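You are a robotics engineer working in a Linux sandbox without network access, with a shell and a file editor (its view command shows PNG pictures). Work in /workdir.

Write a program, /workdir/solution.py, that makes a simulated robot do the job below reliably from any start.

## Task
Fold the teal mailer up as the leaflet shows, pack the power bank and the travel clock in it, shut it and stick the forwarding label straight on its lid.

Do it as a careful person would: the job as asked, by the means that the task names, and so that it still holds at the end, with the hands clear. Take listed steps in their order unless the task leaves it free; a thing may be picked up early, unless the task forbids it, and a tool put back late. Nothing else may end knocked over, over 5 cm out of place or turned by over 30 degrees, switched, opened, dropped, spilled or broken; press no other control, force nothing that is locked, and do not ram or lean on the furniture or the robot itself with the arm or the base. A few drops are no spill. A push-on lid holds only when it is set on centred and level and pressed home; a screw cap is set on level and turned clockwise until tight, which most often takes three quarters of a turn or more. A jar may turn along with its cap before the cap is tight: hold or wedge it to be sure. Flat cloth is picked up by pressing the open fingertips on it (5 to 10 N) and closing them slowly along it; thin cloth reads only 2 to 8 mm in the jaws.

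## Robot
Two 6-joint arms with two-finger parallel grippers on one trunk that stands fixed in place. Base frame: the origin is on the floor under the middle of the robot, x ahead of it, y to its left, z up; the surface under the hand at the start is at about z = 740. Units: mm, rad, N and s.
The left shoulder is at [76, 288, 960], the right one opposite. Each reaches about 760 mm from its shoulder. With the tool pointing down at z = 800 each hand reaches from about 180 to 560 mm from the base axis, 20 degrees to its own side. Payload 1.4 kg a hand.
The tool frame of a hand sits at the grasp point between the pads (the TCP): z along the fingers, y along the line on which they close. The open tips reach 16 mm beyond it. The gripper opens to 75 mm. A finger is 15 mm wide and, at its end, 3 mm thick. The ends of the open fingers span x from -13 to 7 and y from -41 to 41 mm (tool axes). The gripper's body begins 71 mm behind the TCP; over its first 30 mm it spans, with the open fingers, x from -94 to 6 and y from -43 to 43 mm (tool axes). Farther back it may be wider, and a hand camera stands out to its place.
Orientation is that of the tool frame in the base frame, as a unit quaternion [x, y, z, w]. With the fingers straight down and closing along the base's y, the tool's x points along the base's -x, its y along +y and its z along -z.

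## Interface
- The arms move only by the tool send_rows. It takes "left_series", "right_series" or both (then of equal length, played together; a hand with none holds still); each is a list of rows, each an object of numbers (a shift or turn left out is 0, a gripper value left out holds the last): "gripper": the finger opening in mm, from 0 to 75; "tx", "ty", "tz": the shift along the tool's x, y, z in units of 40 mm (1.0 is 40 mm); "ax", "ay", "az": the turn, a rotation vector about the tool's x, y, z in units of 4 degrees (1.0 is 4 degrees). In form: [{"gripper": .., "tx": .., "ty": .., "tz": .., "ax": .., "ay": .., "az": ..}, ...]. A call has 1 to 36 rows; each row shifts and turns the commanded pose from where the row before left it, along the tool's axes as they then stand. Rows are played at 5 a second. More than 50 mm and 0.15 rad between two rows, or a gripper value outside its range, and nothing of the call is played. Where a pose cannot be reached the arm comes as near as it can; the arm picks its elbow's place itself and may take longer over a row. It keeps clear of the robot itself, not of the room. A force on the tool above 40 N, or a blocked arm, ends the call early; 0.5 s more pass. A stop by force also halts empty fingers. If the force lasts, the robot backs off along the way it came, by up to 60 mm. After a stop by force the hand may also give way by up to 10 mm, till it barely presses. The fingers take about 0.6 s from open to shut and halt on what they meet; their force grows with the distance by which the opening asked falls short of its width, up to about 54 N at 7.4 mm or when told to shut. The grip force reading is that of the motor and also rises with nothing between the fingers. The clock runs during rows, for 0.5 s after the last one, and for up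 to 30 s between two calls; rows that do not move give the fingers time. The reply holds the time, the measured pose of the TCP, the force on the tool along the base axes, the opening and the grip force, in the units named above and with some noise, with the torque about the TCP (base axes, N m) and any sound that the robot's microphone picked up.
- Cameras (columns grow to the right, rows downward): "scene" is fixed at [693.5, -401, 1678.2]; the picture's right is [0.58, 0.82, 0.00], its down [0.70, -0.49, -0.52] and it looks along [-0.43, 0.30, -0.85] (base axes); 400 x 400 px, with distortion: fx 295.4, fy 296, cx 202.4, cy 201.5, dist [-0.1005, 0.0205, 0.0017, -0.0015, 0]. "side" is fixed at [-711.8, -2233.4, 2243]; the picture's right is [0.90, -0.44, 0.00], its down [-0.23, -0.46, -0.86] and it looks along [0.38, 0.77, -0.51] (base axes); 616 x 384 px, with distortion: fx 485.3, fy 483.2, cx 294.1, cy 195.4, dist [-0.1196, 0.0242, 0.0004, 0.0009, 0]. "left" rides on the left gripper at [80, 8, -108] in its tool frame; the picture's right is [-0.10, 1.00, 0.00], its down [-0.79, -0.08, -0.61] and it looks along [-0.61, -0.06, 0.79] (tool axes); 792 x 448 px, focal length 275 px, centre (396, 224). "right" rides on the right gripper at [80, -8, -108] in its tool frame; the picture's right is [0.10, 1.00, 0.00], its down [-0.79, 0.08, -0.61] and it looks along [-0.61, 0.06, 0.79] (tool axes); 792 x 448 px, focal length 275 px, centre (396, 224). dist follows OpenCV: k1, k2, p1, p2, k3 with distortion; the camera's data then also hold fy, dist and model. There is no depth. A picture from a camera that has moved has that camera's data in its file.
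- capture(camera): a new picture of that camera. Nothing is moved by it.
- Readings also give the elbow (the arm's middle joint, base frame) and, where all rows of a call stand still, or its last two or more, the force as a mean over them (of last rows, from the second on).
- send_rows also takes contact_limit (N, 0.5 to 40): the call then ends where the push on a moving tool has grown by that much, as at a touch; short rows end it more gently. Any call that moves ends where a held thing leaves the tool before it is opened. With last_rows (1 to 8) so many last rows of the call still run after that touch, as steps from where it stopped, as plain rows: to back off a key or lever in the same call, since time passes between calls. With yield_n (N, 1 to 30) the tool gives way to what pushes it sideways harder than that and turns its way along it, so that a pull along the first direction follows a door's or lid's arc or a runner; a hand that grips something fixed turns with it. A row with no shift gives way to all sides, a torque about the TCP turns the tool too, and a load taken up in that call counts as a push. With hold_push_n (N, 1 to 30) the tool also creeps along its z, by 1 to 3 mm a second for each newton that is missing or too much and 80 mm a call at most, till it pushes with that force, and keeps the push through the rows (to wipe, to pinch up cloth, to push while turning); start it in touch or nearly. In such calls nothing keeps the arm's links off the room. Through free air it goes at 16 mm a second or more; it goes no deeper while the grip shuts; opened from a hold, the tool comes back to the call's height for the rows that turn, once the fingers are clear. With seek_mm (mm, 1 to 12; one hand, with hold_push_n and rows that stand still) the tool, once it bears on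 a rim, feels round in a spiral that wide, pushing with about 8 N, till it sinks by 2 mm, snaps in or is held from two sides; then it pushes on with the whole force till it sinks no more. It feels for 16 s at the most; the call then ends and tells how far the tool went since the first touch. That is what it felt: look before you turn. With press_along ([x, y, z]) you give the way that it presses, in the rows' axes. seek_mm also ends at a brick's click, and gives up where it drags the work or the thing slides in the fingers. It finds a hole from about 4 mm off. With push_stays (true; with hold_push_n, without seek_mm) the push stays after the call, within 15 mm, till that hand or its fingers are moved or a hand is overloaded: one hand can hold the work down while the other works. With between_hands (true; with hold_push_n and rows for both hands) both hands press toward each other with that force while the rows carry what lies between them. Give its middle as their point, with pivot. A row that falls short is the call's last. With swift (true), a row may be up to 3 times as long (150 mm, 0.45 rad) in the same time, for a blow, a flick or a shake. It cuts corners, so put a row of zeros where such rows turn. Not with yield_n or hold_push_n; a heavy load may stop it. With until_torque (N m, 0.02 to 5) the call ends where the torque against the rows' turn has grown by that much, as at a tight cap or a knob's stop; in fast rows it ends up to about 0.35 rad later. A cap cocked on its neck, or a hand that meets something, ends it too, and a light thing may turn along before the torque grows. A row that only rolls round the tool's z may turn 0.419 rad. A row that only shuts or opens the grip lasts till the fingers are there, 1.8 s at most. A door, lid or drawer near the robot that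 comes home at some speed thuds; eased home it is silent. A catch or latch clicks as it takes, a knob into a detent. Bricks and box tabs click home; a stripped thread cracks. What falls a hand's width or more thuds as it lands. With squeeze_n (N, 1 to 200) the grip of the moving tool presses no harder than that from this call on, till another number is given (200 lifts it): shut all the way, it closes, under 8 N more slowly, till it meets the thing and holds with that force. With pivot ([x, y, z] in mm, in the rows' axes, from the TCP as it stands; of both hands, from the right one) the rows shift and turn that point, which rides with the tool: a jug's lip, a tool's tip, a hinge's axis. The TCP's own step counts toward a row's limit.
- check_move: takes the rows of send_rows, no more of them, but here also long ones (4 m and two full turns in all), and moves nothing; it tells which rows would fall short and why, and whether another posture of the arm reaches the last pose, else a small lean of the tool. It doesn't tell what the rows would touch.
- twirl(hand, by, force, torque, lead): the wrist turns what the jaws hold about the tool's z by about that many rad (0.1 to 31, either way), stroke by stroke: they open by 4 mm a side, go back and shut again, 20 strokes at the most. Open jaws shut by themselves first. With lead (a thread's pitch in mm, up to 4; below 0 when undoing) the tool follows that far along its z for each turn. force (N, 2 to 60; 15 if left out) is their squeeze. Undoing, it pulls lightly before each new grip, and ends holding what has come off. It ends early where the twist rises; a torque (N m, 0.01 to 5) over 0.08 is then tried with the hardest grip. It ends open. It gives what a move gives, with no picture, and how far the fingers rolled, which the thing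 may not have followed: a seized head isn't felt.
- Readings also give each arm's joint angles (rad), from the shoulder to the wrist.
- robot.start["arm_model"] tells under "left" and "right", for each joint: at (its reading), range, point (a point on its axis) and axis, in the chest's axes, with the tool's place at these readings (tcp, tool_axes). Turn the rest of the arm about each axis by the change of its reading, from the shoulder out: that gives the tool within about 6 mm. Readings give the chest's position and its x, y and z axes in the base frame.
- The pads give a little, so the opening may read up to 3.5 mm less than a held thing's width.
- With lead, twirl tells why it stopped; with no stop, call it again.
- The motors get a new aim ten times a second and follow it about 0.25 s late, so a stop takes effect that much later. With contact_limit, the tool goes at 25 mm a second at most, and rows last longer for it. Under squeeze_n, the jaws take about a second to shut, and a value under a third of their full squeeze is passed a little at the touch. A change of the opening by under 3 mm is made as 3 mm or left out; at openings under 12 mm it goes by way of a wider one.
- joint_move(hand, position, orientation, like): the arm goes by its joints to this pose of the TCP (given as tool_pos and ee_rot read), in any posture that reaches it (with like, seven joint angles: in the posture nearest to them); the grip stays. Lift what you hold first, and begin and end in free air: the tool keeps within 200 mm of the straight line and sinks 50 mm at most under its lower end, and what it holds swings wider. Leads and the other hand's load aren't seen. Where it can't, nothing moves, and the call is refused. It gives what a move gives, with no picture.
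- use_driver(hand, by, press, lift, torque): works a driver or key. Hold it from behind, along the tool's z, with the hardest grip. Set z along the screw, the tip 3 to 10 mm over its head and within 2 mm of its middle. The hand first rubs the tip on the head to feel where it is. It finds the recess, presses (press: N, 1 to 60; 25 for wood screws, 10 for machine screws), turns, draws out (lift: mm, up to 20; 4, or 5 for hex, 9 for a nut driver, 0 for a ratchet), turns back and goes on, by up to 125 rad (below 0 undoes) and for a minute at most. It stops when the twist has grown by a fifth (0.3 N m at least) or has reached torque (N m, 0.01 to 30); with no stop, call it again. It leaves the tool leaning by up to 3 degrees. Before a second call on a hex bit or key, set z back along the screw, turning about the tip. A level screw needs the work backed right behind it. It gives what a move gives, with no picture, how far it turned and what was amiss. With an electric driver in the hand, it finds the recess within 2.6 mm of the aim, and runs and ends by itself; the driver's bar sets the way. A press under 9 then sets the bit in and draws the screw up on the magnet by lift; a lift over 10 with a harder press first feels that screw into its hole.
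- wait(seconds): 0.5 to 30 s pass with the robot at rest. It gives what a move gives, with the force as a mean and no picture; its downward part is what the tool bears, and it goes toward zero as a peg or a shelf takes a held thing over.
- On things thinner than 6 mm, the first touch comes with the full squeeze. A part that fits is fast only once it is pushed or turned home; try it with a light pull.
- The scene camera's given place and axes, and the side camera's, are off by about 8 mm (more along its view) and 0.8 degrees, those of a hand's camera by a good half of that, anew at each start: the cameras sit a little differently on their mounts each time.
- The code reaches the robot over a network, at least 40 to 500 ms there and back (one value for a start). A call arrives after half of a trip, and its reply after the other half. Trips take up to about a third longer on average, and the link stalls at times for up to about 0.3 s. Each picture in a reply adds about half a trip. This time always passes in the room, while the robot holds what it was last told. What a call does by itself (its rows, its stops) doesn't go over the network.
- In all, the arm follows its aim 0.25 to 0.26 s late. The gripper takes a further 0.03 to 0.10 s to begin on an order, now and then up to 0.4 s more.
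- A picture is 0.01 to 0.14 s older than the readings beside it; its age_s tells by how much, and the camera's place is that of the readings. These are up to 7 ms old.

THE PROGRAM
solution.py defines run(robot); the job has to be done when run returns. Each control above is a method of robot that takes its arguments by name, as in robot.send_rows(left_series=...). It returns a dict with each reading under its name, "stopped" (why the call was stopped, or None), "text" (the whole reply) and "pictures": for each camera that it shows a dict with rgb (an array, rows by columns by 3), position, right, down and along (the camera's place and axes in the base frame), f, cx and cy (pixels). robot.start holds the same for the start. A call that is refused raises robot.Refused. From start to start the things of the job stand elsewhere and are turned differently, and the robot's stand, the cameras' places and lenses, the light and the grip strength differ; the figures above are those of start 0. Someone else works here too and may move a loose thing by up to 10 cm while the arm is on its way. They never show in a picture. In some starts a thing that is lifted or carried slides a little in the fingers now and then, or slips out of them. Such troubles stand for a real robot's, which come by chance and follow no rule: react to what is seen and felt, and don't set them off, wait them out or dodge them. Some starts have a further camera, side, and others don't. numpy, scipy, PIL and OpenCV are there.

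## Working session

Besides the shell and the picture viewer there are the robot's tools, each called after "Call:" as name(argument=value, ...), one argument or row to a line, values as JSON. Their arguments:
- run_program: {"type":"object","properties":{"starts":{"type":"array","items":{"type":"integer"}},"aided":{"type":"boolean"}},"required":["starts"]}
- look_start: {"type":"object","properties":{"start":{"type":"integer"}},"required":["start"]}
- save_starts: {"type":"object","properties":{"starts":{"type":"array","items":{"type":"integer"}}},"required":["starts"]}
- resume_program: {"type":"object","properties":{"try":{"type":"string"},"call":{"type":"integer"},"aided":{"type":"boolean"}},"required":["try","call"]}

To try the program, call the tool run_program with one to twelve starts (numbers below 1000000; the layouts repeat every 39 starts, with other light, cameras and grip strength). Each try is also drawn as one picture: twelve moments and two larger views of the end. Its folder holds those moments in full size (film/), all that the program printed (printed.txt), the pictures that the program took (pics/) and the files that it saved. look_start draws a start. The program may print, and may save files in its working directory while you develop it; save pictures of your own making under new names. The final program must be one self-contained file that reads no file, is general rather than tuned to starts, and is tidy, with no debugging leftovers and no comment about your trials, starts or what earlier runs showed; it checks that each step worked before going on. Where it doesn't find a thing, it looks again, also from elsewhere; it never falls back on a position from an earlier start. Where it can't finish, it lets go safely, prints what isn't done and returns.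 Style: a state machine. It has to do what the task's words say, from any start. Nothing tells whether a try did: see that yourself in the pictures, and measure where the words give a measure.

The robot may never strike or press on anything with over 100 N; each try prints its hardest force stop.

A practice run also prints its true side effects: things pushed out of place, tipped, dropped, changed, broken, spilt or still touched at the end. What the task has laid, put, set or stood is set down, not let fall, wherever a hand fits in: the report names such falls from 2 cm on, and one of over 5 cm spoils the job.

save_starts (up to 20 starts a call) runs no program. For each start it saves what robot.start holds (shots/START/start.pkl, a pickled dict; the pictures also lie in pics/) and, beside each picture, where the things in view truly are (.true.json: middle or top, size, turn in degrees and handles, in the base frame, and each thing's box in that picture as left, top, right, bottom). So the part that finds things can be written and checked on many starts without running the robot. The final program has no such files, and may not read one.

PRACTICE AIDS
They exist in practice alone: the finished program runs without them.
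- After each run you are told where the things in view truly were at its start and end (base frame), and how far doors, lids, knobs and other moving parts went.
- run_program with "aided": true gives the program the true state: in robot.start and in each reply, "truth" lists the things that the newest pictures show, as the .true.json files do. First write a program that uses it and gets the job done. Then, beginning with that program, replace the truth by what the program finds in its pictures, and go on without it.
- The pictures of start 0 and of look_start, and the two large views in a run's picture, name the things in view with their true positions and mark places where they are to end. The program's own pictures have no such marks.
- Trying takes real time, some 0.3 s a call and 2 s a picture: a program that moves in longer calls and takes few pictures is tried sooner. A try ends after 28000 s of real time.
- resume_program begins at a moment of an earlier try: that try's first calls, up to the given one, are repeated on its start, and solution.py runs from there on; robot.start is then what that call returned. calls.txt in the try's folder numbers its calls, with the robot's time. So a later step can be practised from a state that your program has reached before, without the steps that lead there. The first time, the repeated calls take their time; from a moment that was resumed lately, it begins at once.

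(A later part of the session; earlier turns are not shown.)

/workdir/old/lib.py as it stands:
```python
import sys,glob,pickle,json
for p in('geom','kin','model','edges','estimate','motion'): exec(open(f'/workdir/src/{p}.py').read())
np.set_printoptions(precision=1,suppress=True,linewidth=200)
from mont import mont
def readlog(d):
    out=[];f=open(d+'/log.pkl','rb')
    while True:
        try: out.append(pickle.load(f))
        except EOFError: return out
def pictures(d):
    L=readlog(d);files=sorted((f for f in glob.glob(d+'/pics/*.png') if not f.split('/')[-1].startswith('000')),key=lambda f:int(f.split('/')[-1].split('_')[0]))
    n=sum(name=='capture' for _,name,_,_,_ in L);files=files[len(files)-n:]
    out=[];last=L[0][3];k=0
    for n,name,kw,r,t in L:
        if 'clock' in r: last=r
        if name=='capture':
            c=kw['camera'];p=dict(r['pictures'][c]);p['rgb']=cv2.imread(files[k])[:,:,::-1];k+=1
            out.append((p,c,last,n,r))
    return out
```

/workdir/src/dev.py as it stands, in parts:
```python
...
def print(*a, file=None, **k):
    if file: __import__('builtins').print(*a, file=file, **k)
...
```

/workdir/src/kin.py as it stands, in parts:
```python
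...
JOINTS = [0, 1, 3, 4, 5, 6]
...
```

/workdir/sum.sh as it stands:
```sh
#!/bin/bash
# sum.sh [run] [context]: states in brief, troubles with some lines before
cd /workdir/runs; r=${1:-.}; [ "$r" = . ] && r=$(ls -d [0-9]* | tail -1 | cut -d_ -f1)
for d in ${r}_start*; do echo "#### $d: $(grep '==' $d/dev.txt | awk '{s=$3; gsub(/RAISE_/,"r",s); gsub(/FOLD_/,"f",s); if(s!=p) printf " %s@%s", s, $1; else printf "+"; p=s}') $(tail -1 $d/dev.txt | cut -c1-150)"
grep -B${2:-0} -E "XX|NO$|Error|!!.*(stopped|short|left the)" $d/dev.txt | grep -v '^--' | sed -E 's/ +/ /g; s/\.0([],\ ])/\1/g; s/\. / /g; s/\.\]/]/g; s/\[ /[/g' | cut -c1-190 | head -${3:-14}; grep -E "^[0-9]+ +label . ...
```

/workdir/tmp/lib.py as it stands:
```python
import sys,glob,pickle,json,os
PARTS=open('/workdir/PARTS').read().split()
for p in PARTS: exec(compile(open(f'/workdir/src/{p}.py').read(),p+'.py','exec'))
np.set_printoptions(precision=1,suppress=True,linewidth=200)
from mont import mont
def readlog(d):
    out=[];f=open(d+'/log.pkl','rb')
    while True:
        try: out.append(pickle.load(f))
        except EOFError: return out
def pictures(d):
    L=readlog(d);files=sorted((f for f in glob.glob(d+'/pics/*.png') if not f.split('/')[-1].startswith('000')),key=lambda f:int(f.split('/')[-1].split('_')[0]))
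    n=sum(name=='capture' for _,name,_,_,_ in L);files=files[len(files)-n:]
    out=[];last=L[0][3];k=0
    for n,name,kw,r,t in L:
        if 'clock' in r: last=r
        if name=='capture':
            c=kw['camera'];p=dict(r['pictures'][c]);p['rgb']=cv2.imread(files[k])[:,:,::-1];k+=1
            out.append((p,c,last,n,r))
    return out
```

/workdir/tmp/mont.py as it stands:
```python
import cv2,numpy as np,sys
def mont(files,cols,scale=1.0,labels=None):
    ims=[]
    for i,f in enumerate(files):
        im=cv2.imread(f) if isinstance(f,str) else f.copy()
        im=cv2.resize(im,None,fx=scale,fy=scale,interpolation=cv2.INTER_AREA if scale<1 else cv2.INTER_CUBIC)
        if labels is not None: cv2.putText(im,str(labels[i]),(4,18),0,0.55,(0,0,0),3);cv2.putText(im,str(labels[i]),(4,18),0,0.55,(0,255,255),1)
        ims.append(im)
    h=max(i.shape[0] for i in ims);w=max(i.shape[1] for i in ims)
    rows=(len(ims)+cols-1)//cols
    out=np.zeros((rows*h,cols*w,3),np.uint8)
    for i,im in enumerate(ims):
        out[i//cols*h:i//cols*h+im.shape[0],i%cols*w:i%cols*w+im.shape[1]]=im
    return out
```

```bash
cd /workdir; ./sum.sh 118 0 7 | cut -c1-230 | sed -E 's/stopped in row/stop/; s/\(the readings.*//; s/; the commanded pose.*//'; sort -k2 -n tmp/mem.txt | head -2; cut -c1-170 tmp/all.txt
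```

```text
#### 118_start42:  SURVEY@0 rEAR@35+ rFRONT@69+ fFRONT@106+ fBACK@126 RECOVER@150 fBACK@165 RECOVER@202 fBACK@214 fEARS@214++++ ROLL_SIDES@361+ RECOVER@424 ROLL_SIDES@439++ PACK@525++ BEND_TUCK@570+ CURL_WINGS@596++ SHUT@666+ PEEL
149 XX the right fingers missed their hold fold_back:2470 bite:2428 shut_on:2136
 !! 200 right hand out of reach, approached as far as the arm can: row 1 (row 1: the arm can't take that pose from this posture; short by 0 mm and 0.087 rad
201 XX a move fell short fold_back:2477 swing:2438 grip:1149 play:1124
280 look r 267 0.59 NO
280 look r 263 0.65 NO
423 XX the tabs did not click home roll_sides:2502 roll:2541
747 look r 250 0.58 NO
797   label [1.5 0.4] 0.1 true [17.  -0.4 63. ] 0.0
#### 118_start47:  SURVEY@0 rEAR@33 RECOVER@59 rEAR@71+ rFRONT@140+ fFRONT@163+ fBACK@188+ fEARS@228+++++ ROLL_SIDES@422+ RECOVER@475 ROLL_SIDES@490 RECOVER@526 ROLL_SIDES@541 RECOVER@582 ROLL_SIDES@597 RECOVER@637 ROLL_SIDES@652 
9 look r 0 NO
 !! 57 stop 4 (right hand): the held thing left the tool
58 XX the travel clock is not in the fingers raise_ear:2411 stage:2320 site:2311 pick:2588 check_load:2596
92 look l 163 0.13 NO
92 look l 168 0.67 NO
474 XX the tabs did not click home roll_sides:2502 roll:2541
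525 XX the left fingers missed their hold roll_sides:2502 roll:2531 shut_on:2136
#### 118_start50:  SURVEY@0 rEAR@33+++ rFRONT@112+ fFRONT@134+ fBACK@161+ fEARS@202+++++ ROLL_SIDES@368+ RECOVER@424 ROLL_SIDES@439 RECOVER@476+ ROLL_SIDES@493 RECOVER@533 ROLL_SIDES@548 RECOVER@582 ROLL_SIDES@597 RECOVER@636 ROLL
423 XX the tabs did not click home roll_sides:2502 roll:2541
475 XX the left fingers missed their hold roll_sides:2502 roll:2531 shut_on:2136
 !! 477 stop 1 (left hand): the force on the tool passed its limit at 40 N 
477 XX a move ended early: stop 1 (left hand): the force on the tool passed its limit at 40 N 
532 XX the left fingers missed their hold roll_sides:2502 roll:2531 shut_on:2136
581 XX the left fingers missed their hold roll_sides:2502 roll:2531 shut_on:2136
635 XX the left fingers missed their hold roll_sides:2502 roll:2531 shut_on:2136
#### 118_start53:  SURVEY@0 rEAR@32+ rFRONT@93+ fFRONT@121+ fBACK@148+ fEARS@191++++++ ROLL_SIDES@405+ RECOVER@463 ROLL_SIDES@478+ RECOVER@562 ROLL_SIDES@577 RECOVER@620 ROLL_SIDES@635 RECOVER@672 ROLL_SIDES@687 RECOVER@728 ROLL_S
462 XX the tabs did not click home roll_sides:2502 roll:2541
561 XX the right fingers missed their hold roll_sides:2502 roll:2531 shut_on:2136
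619 XX the tabs did not click home roll_sides:2502 roll:2541
671 XX the tabs did not click home roll_sides:2502 roll:2541
727 XX the tabs did not click home roll_sides:2502 roll:2541
782 XX the tabs did not click home roll_sides:2502 roll:2541
841 XX the tabs did not click home roll_sides:2502 roll:2541
#### 118_start57:  SURVEY@0 rEAR@32+++ rFRONT@106+ fFRONT@128+ fBACK@155 RECOVER@195 fBACK@207 fEARS@207++++ ROLL_SIDES@358+ RECOVER@417 ROLL_SIDES@432 RECOVER@467 ROLL_SIDES@482 RECOVER@521 ROLL_SIDES@536 RECOVER@573 ROLL_SIDES@5
 !! 193 right hand out of reach, approached as far as the arm can: row 1 (row 1: the arm can't take that pose from this posture; short by 0 mm and 0.07 rad)
194 XX a move fell short fold_back:2477 swing:2438 grip:1149 play:1124
416 XX the left fingers missed their hold roll_sides:2502 roll:2531 shut_on:2136
466 XX the left fingers missed their hold roll_sides:2502 roll:2531 shut_on:2136
520 XX the left fingers missed their hold roll_sides:2502 roll:2531 shut_on:2136
572 XX the left fingers missed their hold roll_sides:2502 roll:2531 shut_on:2136
624 XX the left fingers missed their hold roll_sides:2502 roll:2531 shut_on:2136
#### 118_start64:  SURVEY@0 rEAR@35+ rFRONT@86+ fFRONT@143+ fBACK@168+ fEARS@213++++ ROLL_SIDES@392+ RECOVER@462 ROLL_SIDES@477 RECOVER@510 ROLL_SIDES@525 RECOVER@563 ROLL_SIDES@578 RECOVER@619 ROLL_SIDES@634 RECOVER@673 ROLL_SIDE
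254 look r 396 0.51 NO
338 look l 323 0.56 NO
461 XX the tabs did not click home roll_sides:2502 roll:2541
509 XX the left fingers missed their hold roll_sides:2502 roll:2531 shut_on:2136
562 XX the left fingers missed their hold roll_sides:2502 roll:2531 shut_on:2136
618 XX the left fingers missed their hold roll_sides:2502 roll:2531 shut_on:2136
672 XX the left fingers missed their hold roll_sides:2502 roll:2531 shut_on:2136
#### 118_start69:  SURVEY@0 rEAR@33+ rFRONT@88 RECOVER@109 rFRONT@121 fFRONT@121+ fBACK@141+ fEARS@184++++ ROLL_SIDES@336+ RECOVER@394 ROLL_SIDES@409+ RECOVER@492 ROLL_SIDES@507 RECOVER@551 ROLL_SIDES@566 RECOVER@610 ROLL_SIDES@62
 !! 107 left hand out of reach, approached as far as the arm can: row 1 (row 1: the arm can't take that pose from this posture; short by 0 mm and 0.052 rad)
108 XX a move fell short raise_front:2451 swing:2438 grip:1149 play:1124
393 XX the tabs did not click home roll_sides:2502 roll:2541
491 XX the right fingers missed their hold roll_sides:2502 roll:2531 shut_on:2136
550 XX the tabs did not click home roll_sides:2502 roll:2541
609 XX the tabs did not click home roll_sides:2502 roll:2541
625 look l 227 0.45 NO
#### 118_start72:  SURVEY@0 rEAR@32+ rFRONT@76+ fFRONT@96+ fBACK@121+ fEARS@163+++++ ROLL_SIDES@338+ RECOVER@366+ ROLL_SIDES@385 RECOVER@425 ROLL_SIDES@440 RECOVER@473 ROLL_SIDES@488 RECOVER@526 ROLL_SIDES@541 RECOVER@578 ROLL_SID
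365 look l 311 0.61 NO
365 look l 322 0.68 NO
365 XX no camera can get a view roll_sides:2500 nudge:2507 approach:2125 look:2060 <genexpr>:2060 gaze:2017 view:2009
 !! 369 right hand out of reach, approached as far as the arm can: row 1 (row 1: the arm can't take that pose from this posture; short by 0 mm and 0.07 rad)
370 XX a move fell short recover:2809 let_go:2801 back_off:2787 grip:1149 play:1124
424 XX the tabs did not click home roll_sides:2502 roll:2541
472 XX the left fingers missed their hold roll_sides:2502 roll:2531 shut_on:2136
#### 118_start80:  SURVEY@0 rEAR@35++++ rFRONT@116+ fFRONT@145+ fBACK@165+ fEARS@206++ RECOVER@283 fEARS@295+++ ROLL_SIDES@412++ RECOVER@501 ROLL_SIDES@516+ PACK@555++ BEND_TUCK@601+ CURL_WINGS@631++ SHUT@698+ RECOVER@762 SHUT@774
282 look r 256 0.56 NO
282 XX the mailer has moved fold_ears:2484 stage:2332 take:2923 take:2145 approach:2127
500 XX the right fingers missed their hold roll_sides:2502 roll:2531 shut_on:2136
 !! 755 stop 15 (right hand): the held thing left the tool
757 look r 165 0.11 NO
757 look r 140 0.13 NO
757 look r 137 0.33 NO
#### 118_start83:  SURVEY@0 rEAR@33+++ rFRONT@86+ fFRONT@108+ fBACK@145+ fEARS@187+++ RECOVER@306 fEARS@318++ ROLL_SIDES@398++ RECOVER@490 ROLL_SIDES@505 RECOVER@506 ROLL_SIDES@517 RECOVER@518 ROLL_SIDES@529 RECOVER@530 ROLL_SIDES
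254 look r 302 0.57 NO
282 look r 359 0.58 NO
305 XX the left hand has no free way fold_ears:2485 approach:2124 travel:1976 route:1503
334 look l 367 0.57 NO
334 look l 120 0.55 NO
 !! 489 stop 1 (right hand): the force on the tool passed its limit at 40 N 
489 XX a move ended early: stop 1 (right hand): the force on the tool passed its limit at 40 N 
#### 118_start85:  SURVEY@0 rEAR@35+++ rFRONT@97 RECOVER@120 rFRONT@135+ fFRONT@154 RECOVER@163 fFRONT@175 RECOVER@177 fFRONT@187 RECOVER@189 fFRONT@199 RECOVER@201 fFRONT@211 RECOVER@213 fFRONT@223 RECOVER@225 225 end cpu 76 cloc
 !! 117 right hand out of reach, approached as far as the arm can: row 14 (row 14: the arm would meet the robot's body; short by 5 mm and 0.017 rad)
119 XX a move fell short raise_front:2447 stage:2327 drag:2927 drag:2227 play:1124
162 XX the right hand has no room for its stroke fold_front:2457 stage:2337 choose:2918 choose:2117
176 XX the right hand has no room for its stroke fold_front:2457 stage:2337 choose:2918 choose:2117
188 XX the right hand has no room for its stroke fold_front:2457 stage:2337 choose:2918 choose:2117
200 XX the right hand has no room for its stroke fold_front:2457 stage:2337 choose:2918 choose:2117
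212 XX the right hand has no room for its stroke fold_front:2457 stage:2337 choose:2918 choose:2117
#### 118_start88:  SURVEY@0 rEAR@34+ rFRONT@84+ fFRONT@114+ fBACK@134+ fEARS@176++++ ROLL_SIDES@345+++ PACK@482++ BEND_TUCK@532+ CURL_WINGS@562+ RECOVER@603 CURL_WINGS@618+ SHUT@661+ PEEL_LABEL@700 LAY_LABEL@720 PRESS_LABEL@740 FI
 !! 80 stop 12 (left hand): the held thing left the tool
602 XX the mailer has moved curl_wings:2671 approach:2127
782   label [6.  0.3] -0.4 true [15.7 -4.6 63. ] 0.0
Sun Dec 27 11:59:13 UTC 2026
11:22:24 1920 6.93
11:22:54 2046 5.55
0 15s calls 68+17 rows 974 {'P': 1, 'd': 4, 't': 1} {} FOLD_BACK: there is no place with room for the next fold fold_back stage site station
22 11s calls 78+19 rows 1032 {'P': 2, 'd': 4, 't': 1} {} FOLD_BACK: there is no place with room for the next fold fold_back stage site station
17 1s calls 2+0 rows 27 {} {} RAISE_EAR: the travel clock is out of reach raise_ear stage site pick grasp grasp
37 0s calls 2+0 rows 30 {} {} RAISE_EAR: the power bank is out of reach raise_ear stage site pick grasp grasp
23 1s calls 2+0 rows 31 {} {} RAISE_EAR: the mailer has no free way raise_ear stage site passage
12 86s calls 413+70 rows 3822 {'P': 2, 'd': 4, 't': 16, 's': 8} {'FOLD_EARS': 3.1} 
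26 81s calls 427+73 rows 4038 {'P': 2, 'd': 5, 't': 17, 's': 8} {'FOLD_EARS': 3.2, 'ROLL_SIDES': 4.0} 
10 93s calls 426+72 rows 4080 {'d': 5, 't': 18, 's': 9, 'P': 1} {'CURL_WINGS': 3.5} 
1 46s calls 428+72 rows 3837 {'P': 2, 'd': 4, 't': 18, 's': 8} {} 
4 49s calls 371+62 rows 3263 {'P': 2, 'd': 4, 't': 11, 's': 9} {'FOLD_BACK': 0.9} PEEL_LABEL: the left hand has no room to take the label and lay it peel_label
9 44s calls 400+65 rows 3533 {'d': 2, 't': 17, 's': 8, 'P': 1} {} 
11 55s calls 417+71 rows 3862 {'P': 1, 'd': 5, 't': 17, 's': 10} {'FOLD_BACK': 1.1} 
13 48s calls 429+72 rows 3886 {'P': 2, 'd': 4, 't': 18, 's': 9} {} 
14 52s calls 423+71 rows 3875 {'P': 2, 'd': 4, 't': 17, 's': 10} {} 
15 47s calls 438+76 rows 4066 {'P': 2, 'd': 6, 't': 18, 's': 8} {} 
16 47s calls 405+65 rows 3520 {'P': 2, 'd': 1, 't': 17, 's': 8} {} 
18 57s calls 413+69 rows 3807 {'P': 1, 'd': 4, 't': 17, 's': 10} {} 
19 54s calls 427+72 rows 3914 {'P': 2, 'd': 4, 't': 18, 's': 8} {} 
20 53s calls 422+70 rows 3780 {'P': 2, 'd': 3, 't': 18, 's': 8} {} 
21 61s calls 426+73 rows 3944 {'P': 2, 'd': 5, 't': 17, 's': 9} {'FOLD_BACK': 3.7} 
```

```bash
cd /workdir/tmp
cat > r1.py <<'EOF'
from lib import *
for s,n in ((42,200),(57,193),(69,107),(72,369)):
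    L=readlog(f'/workdir/runs/118_start{s}')
    for k in (n-1,n):
        _,name,kw,r,t=L[k]
        if name!='send_rows': continue
        h='right' if 'right_series' in kw else 'left'
        print(s,k,h,len(kw[h+'_series']),np.degrees(np.array(r[h+'_joint angles'])[JOINTS]),r[h+'_grip_width'],r[h+'_contact_force'],[l[:110] for l in r['text'].split('\n') if 'allow' in l and h in l],kw[h+'_series'][0].get('gripper'))
print(np.degrees(np.array(L[0][3]['arm_model']['right']['range'])[JOINTS]).T)
print()
for s,a,b in ((88,400,440),(47,455,475),(64,442,462)):
    L=readlog(f'/workdir/runs/118_start{s}'); print('##',s)
    for n,name,kw,r,t in L[a:b]:
        if name=='send_rows' and 'left_series' in kw: print(n,len(kw['left_series']),np.array(r['left_tool_pos']),'F',np.array(r['left_contact_force']),'w',r['left_grip_width'],kw.get('squeeze_n',''),' '.join(l for l in r['text'].split('\n') if 'heard' in l)[-40:])
EOF
python3 r1.py | sed -E 's/ +/ /g'
```

```text
42 199 right 18 [ 6.3 31. 137.2 -32.9 33.4 -49.3] 1.7 [-2.5, 1.4, 3.5] ["right joints allow a turn about the tool's z of: [2.967, -1.222]"] None
42 200 right 3 [ 6.3 30.9 137.2 -33. 33.4 -49.3] 35.7 [0.1, 0.3, 0.2] ["right joints allow a turn about the tool's z of: [2.967, -1.222]"] 36.0
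57 192 right 18 [ 17.7 33.1 139.5 -46.6 44.5 -34. ] 1.9 [-1.5, -0.6, 3.2] ["right joints allow a turn about the tool's z of: [2.618, -1.396]"] None
57 193 right 3 [ 17.7 33. 139.5 -46.5 44.5 -33.9] 35.9 [0.2, 0.5, -0.3] ["right joints allow a turn about the tool's z of: [2.618, -1.396]"] 36.0
69 106 left 14 [10.6 50.3 92.3 42.9 44.3 30.7] 1.9 [5.9, 0.0, -0.2] ["left joints allow a turn about the tool's z of: [2.618, -1.571]"] None
69 107 left 3 [10.5 50.3 92.3 43.1 44.2 30.7] 36.0 [-0.3, 0.1, 0.0] ["left joints allow a turn about the tool's z of: [2.618, -1.571]"] 36.0
72 368 left 7 [-4.5 56.5 66.1 80.9 25.7 78.6] 29.9 [0.3, 0.7, -1.8] ["left joints allow a turn about the tool's z of: [0.873, -0.524]"] None
72 369 right 3 [ 51.7 47. 80.7 49.3 91.4 -53.1] 32.3 [1.0, 1.0, 1.3] ["right joints allow a turn about the tool's z of: [3.142, -1.047]"] 32.4
[[-148. -88. 2. -88. 2. -118.]
 [ 173. 118. 175. 88. 178. 118.]]

## 88
400 21 [448.8 171.7 786.9] F [-1.4 1. 3.1] w 3.9 
406 11 [467.2 113.2 757.1] F [-4.3 2.5 3.6] w 3.9 
408 27 [441.9 -11.9 845.7] F [-1.2 3.8 2. ] w 51.0 
409 2 [439. -22.2 835.1] F [-2.8 2.6 3.4] w 45.1 
410 2 [441.4 -19.7 836.2] F [-0.8 -0.1 -0.1] w 45.1 
411 2 [442.1 -18.7 837. ] F [-1.3 -0.7 -0.9] w 45.1 
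412 2 [441.9 -21.2 822.1] F [-4.5 2. 3.6] w 51.2 
413 2 [442.2 -19.2 811.5] F [-5. 3.6 4.6] w 48.2 
414 2 [442.6 -19.7 813.3] F [-1.3 1.1 0.5] w 48.2 
415 3 [441. -24.4 810.1] F [-4.2 3.9 4.1] w 48.2 
416 2 [441.2 -31.3 808.4] F [-4.4 3.4 5.4] w 44.5 
417 2 [444.5 -28. 809.4] F [ 3.2 -4.9 0.3] w 44.5 
418 2 [444.2 -26.2 807.7] F [ 2.1 -5.4 1.3] w 44.5 
419 4 [437.4 -33.4 791.3] F [-2.4 5. 6.8] w 39.8 
420 3 [436.3 -32.8 782.2] F [-1.5 4.6 3.9] w 34.2 
421 4 [439.7 -26.6 782.2] F [ 3.4 -3.9 0. ] w 28.3 
422 5 [441.2 -23.3 782.2] F [ 2.2 -3.7 0.1] w 22.4 20 
423 6 [442.6 -19.7 782.9] F [ 1.6 -0.5 2.2] w 12.9 30 
424 2 [443.4 -17.1 782.5] F [ 2.2 -2.5 -1. ] w 19.9 heard: click, click
425 3 [441.4 -22.7 796.4] F [ 1.6 0. -2.5] w 19.9 
426 7 [441.2 -19.7 796. ] F [1.1 0. 0.1] w 9.0 7 
427 10 [439.1 -19.9 790.8] F [-7.2 6.4 21.1] w 9.0 
428 4 [442.6 -17.8 793.4] F [-3.8 2.9 9.6] w 9.0 
429 3 [443.6 -21.7 782.7] F [-0.9 0.3 0.5] w 30.2 200 
430 6 [409.4 -0.5 841.6] F [ 4.3 -3.7 -1.6] w 30.2 
436 26 [402.5 -13.3 846.8] F [ 0. -0.2 1.9] w 30.2 
438 4 [394.7 -32.9 826.7] F [0.8 0.4 2.1] w 30.2 
439 3 [397.3 -29.8 824.5] F [-4.8 2.6 0.8] w 30.2 
## 47
455 12 [391.6 239.9 753.1] F [-2. 0.3 3.5] w 3.5 
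457 26 [394.3 117.7 834.7] F [-3.1 3.3 2.9] w 49.1 
458 2 [394.6 107.7 823.6] F [-2.5 3.4 3.4] w 45.1 
459 2 [394.6 105.1 809.1] F [-2.8 1.9 3.7] w 51.3 
460 2 [394.6 105.1 800.2] F [-3.2 2.5 3.8] w 48.6 
461 2 [396.2 102.2 795.4] F [-3.2 1.8 5.6] w 44.6 
462 3 [395.1 99.2 784.2] F [-2.7 2.9 4.9] w 40.0 
463 3 [395. 100.9 777.7] F [-1.8 3. 3.4] w 33.2 
464 3 [395.9 106.6 772.9] F [ 0. -1.2 4.7] w 26.2 
465 5 [396.6 109.5 772.8] F [-2.1 -1.4 7.7] w 21.1 20 
466 6 [396.7 112. 772.8] F [-2.1 -1.4 9.5] w 14.6 30 
468 2 [397.7 114.3 770.7] F [ 0.3 -0.4 2.4] w 19.7 
469 3 [399. 109.3 790. ] F [ 0.4 0.6 -3.2] w 20.0 
470 7 [398.9 111.9 790.1] F [1.3 0.3 0.2] w 13.0 7 
471 10 [396.6 112. 765.6] F [-0.5 0.6 10.3] w 13.0 
472 4 [398. 113.9 768.1] F [ 0.8 -1.5 -5.8] w 12.4 
473 3 [397.4 113.4 767.6] F [ 0.1 -0.1 -0.1] w 30.5 200 
474 6 [362.2 118.5 836. ] F [ 4.4 -1.2 -1.3] w 30.5 
## 64
442 26 [416.9 81.4 838. ] F [-4.1 4.3 2.4] w 48.8 
443 2 [417.1 70.1 826.9] F [-3.6 2.9 3.8] w 44.9 
444 2 [419. 74.2 830. ] F [-2.2 -1. 0.1] w 44.9 
445 3 [419.2 73.9 828.2] F [-5.5 0.6 2.7] w 44.9 
446 3 [420.7 73. 815.6] F [-4.6 1.4 3.8] w 51.1 
447 3 [421. 73.3 804.5] F [-6. 2.3 3.4] w 51.1 
448 3 [426.1 68.1 801. ] F [-4. 0.9 3.7] w 44.4 
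449 3 [426.8 69.7 801.8] F [ 2. -2.6 0.2] w 44.4 
450 4 [418.9 57.3 789.2] F [-2.1 3.6 4.8] w 39.6 
451 4 [417.6 58.7 782. ] F [-2.2 4.2 3.3] w 32.7 
452 4 [418.1 64.3 777.1] F [ 3.5 -1.8 0.7] w 26.9 
453 6 [418.4 67.9 777.7] F [ 1.7 -3.5 0.8] w 20.7 20 
454 6 [418.8 72.9 778.6] F [ 1.9 -2.8 1.3] w 8.7 30 
455 2 [420.4 74.2 778.8] F [ 2.1 -2.1 0.2] w 19.8 
456 3 [416. 71.1 791.6] F [ 1.4 0.6 -2.5] w 19.8 
457 7 [415.7 70.3 792.1] F [ 1.4 0.1 -0.6] w 8.7 7 
458 9 [415. 72.4 788.6] F [-2.7 0.1 22.9] w 8.7 
459 3 [416.7 73.3 789.8] F [-2. 0.6 13. ] w 8.7 
460 3 [415.2 73.8 773. ] F [0.3 0. 1.1] w 29.9 200 
461 6 [394.6 80.4 844.5] F [ 0.5 0. -3. ] w 29.9 
```

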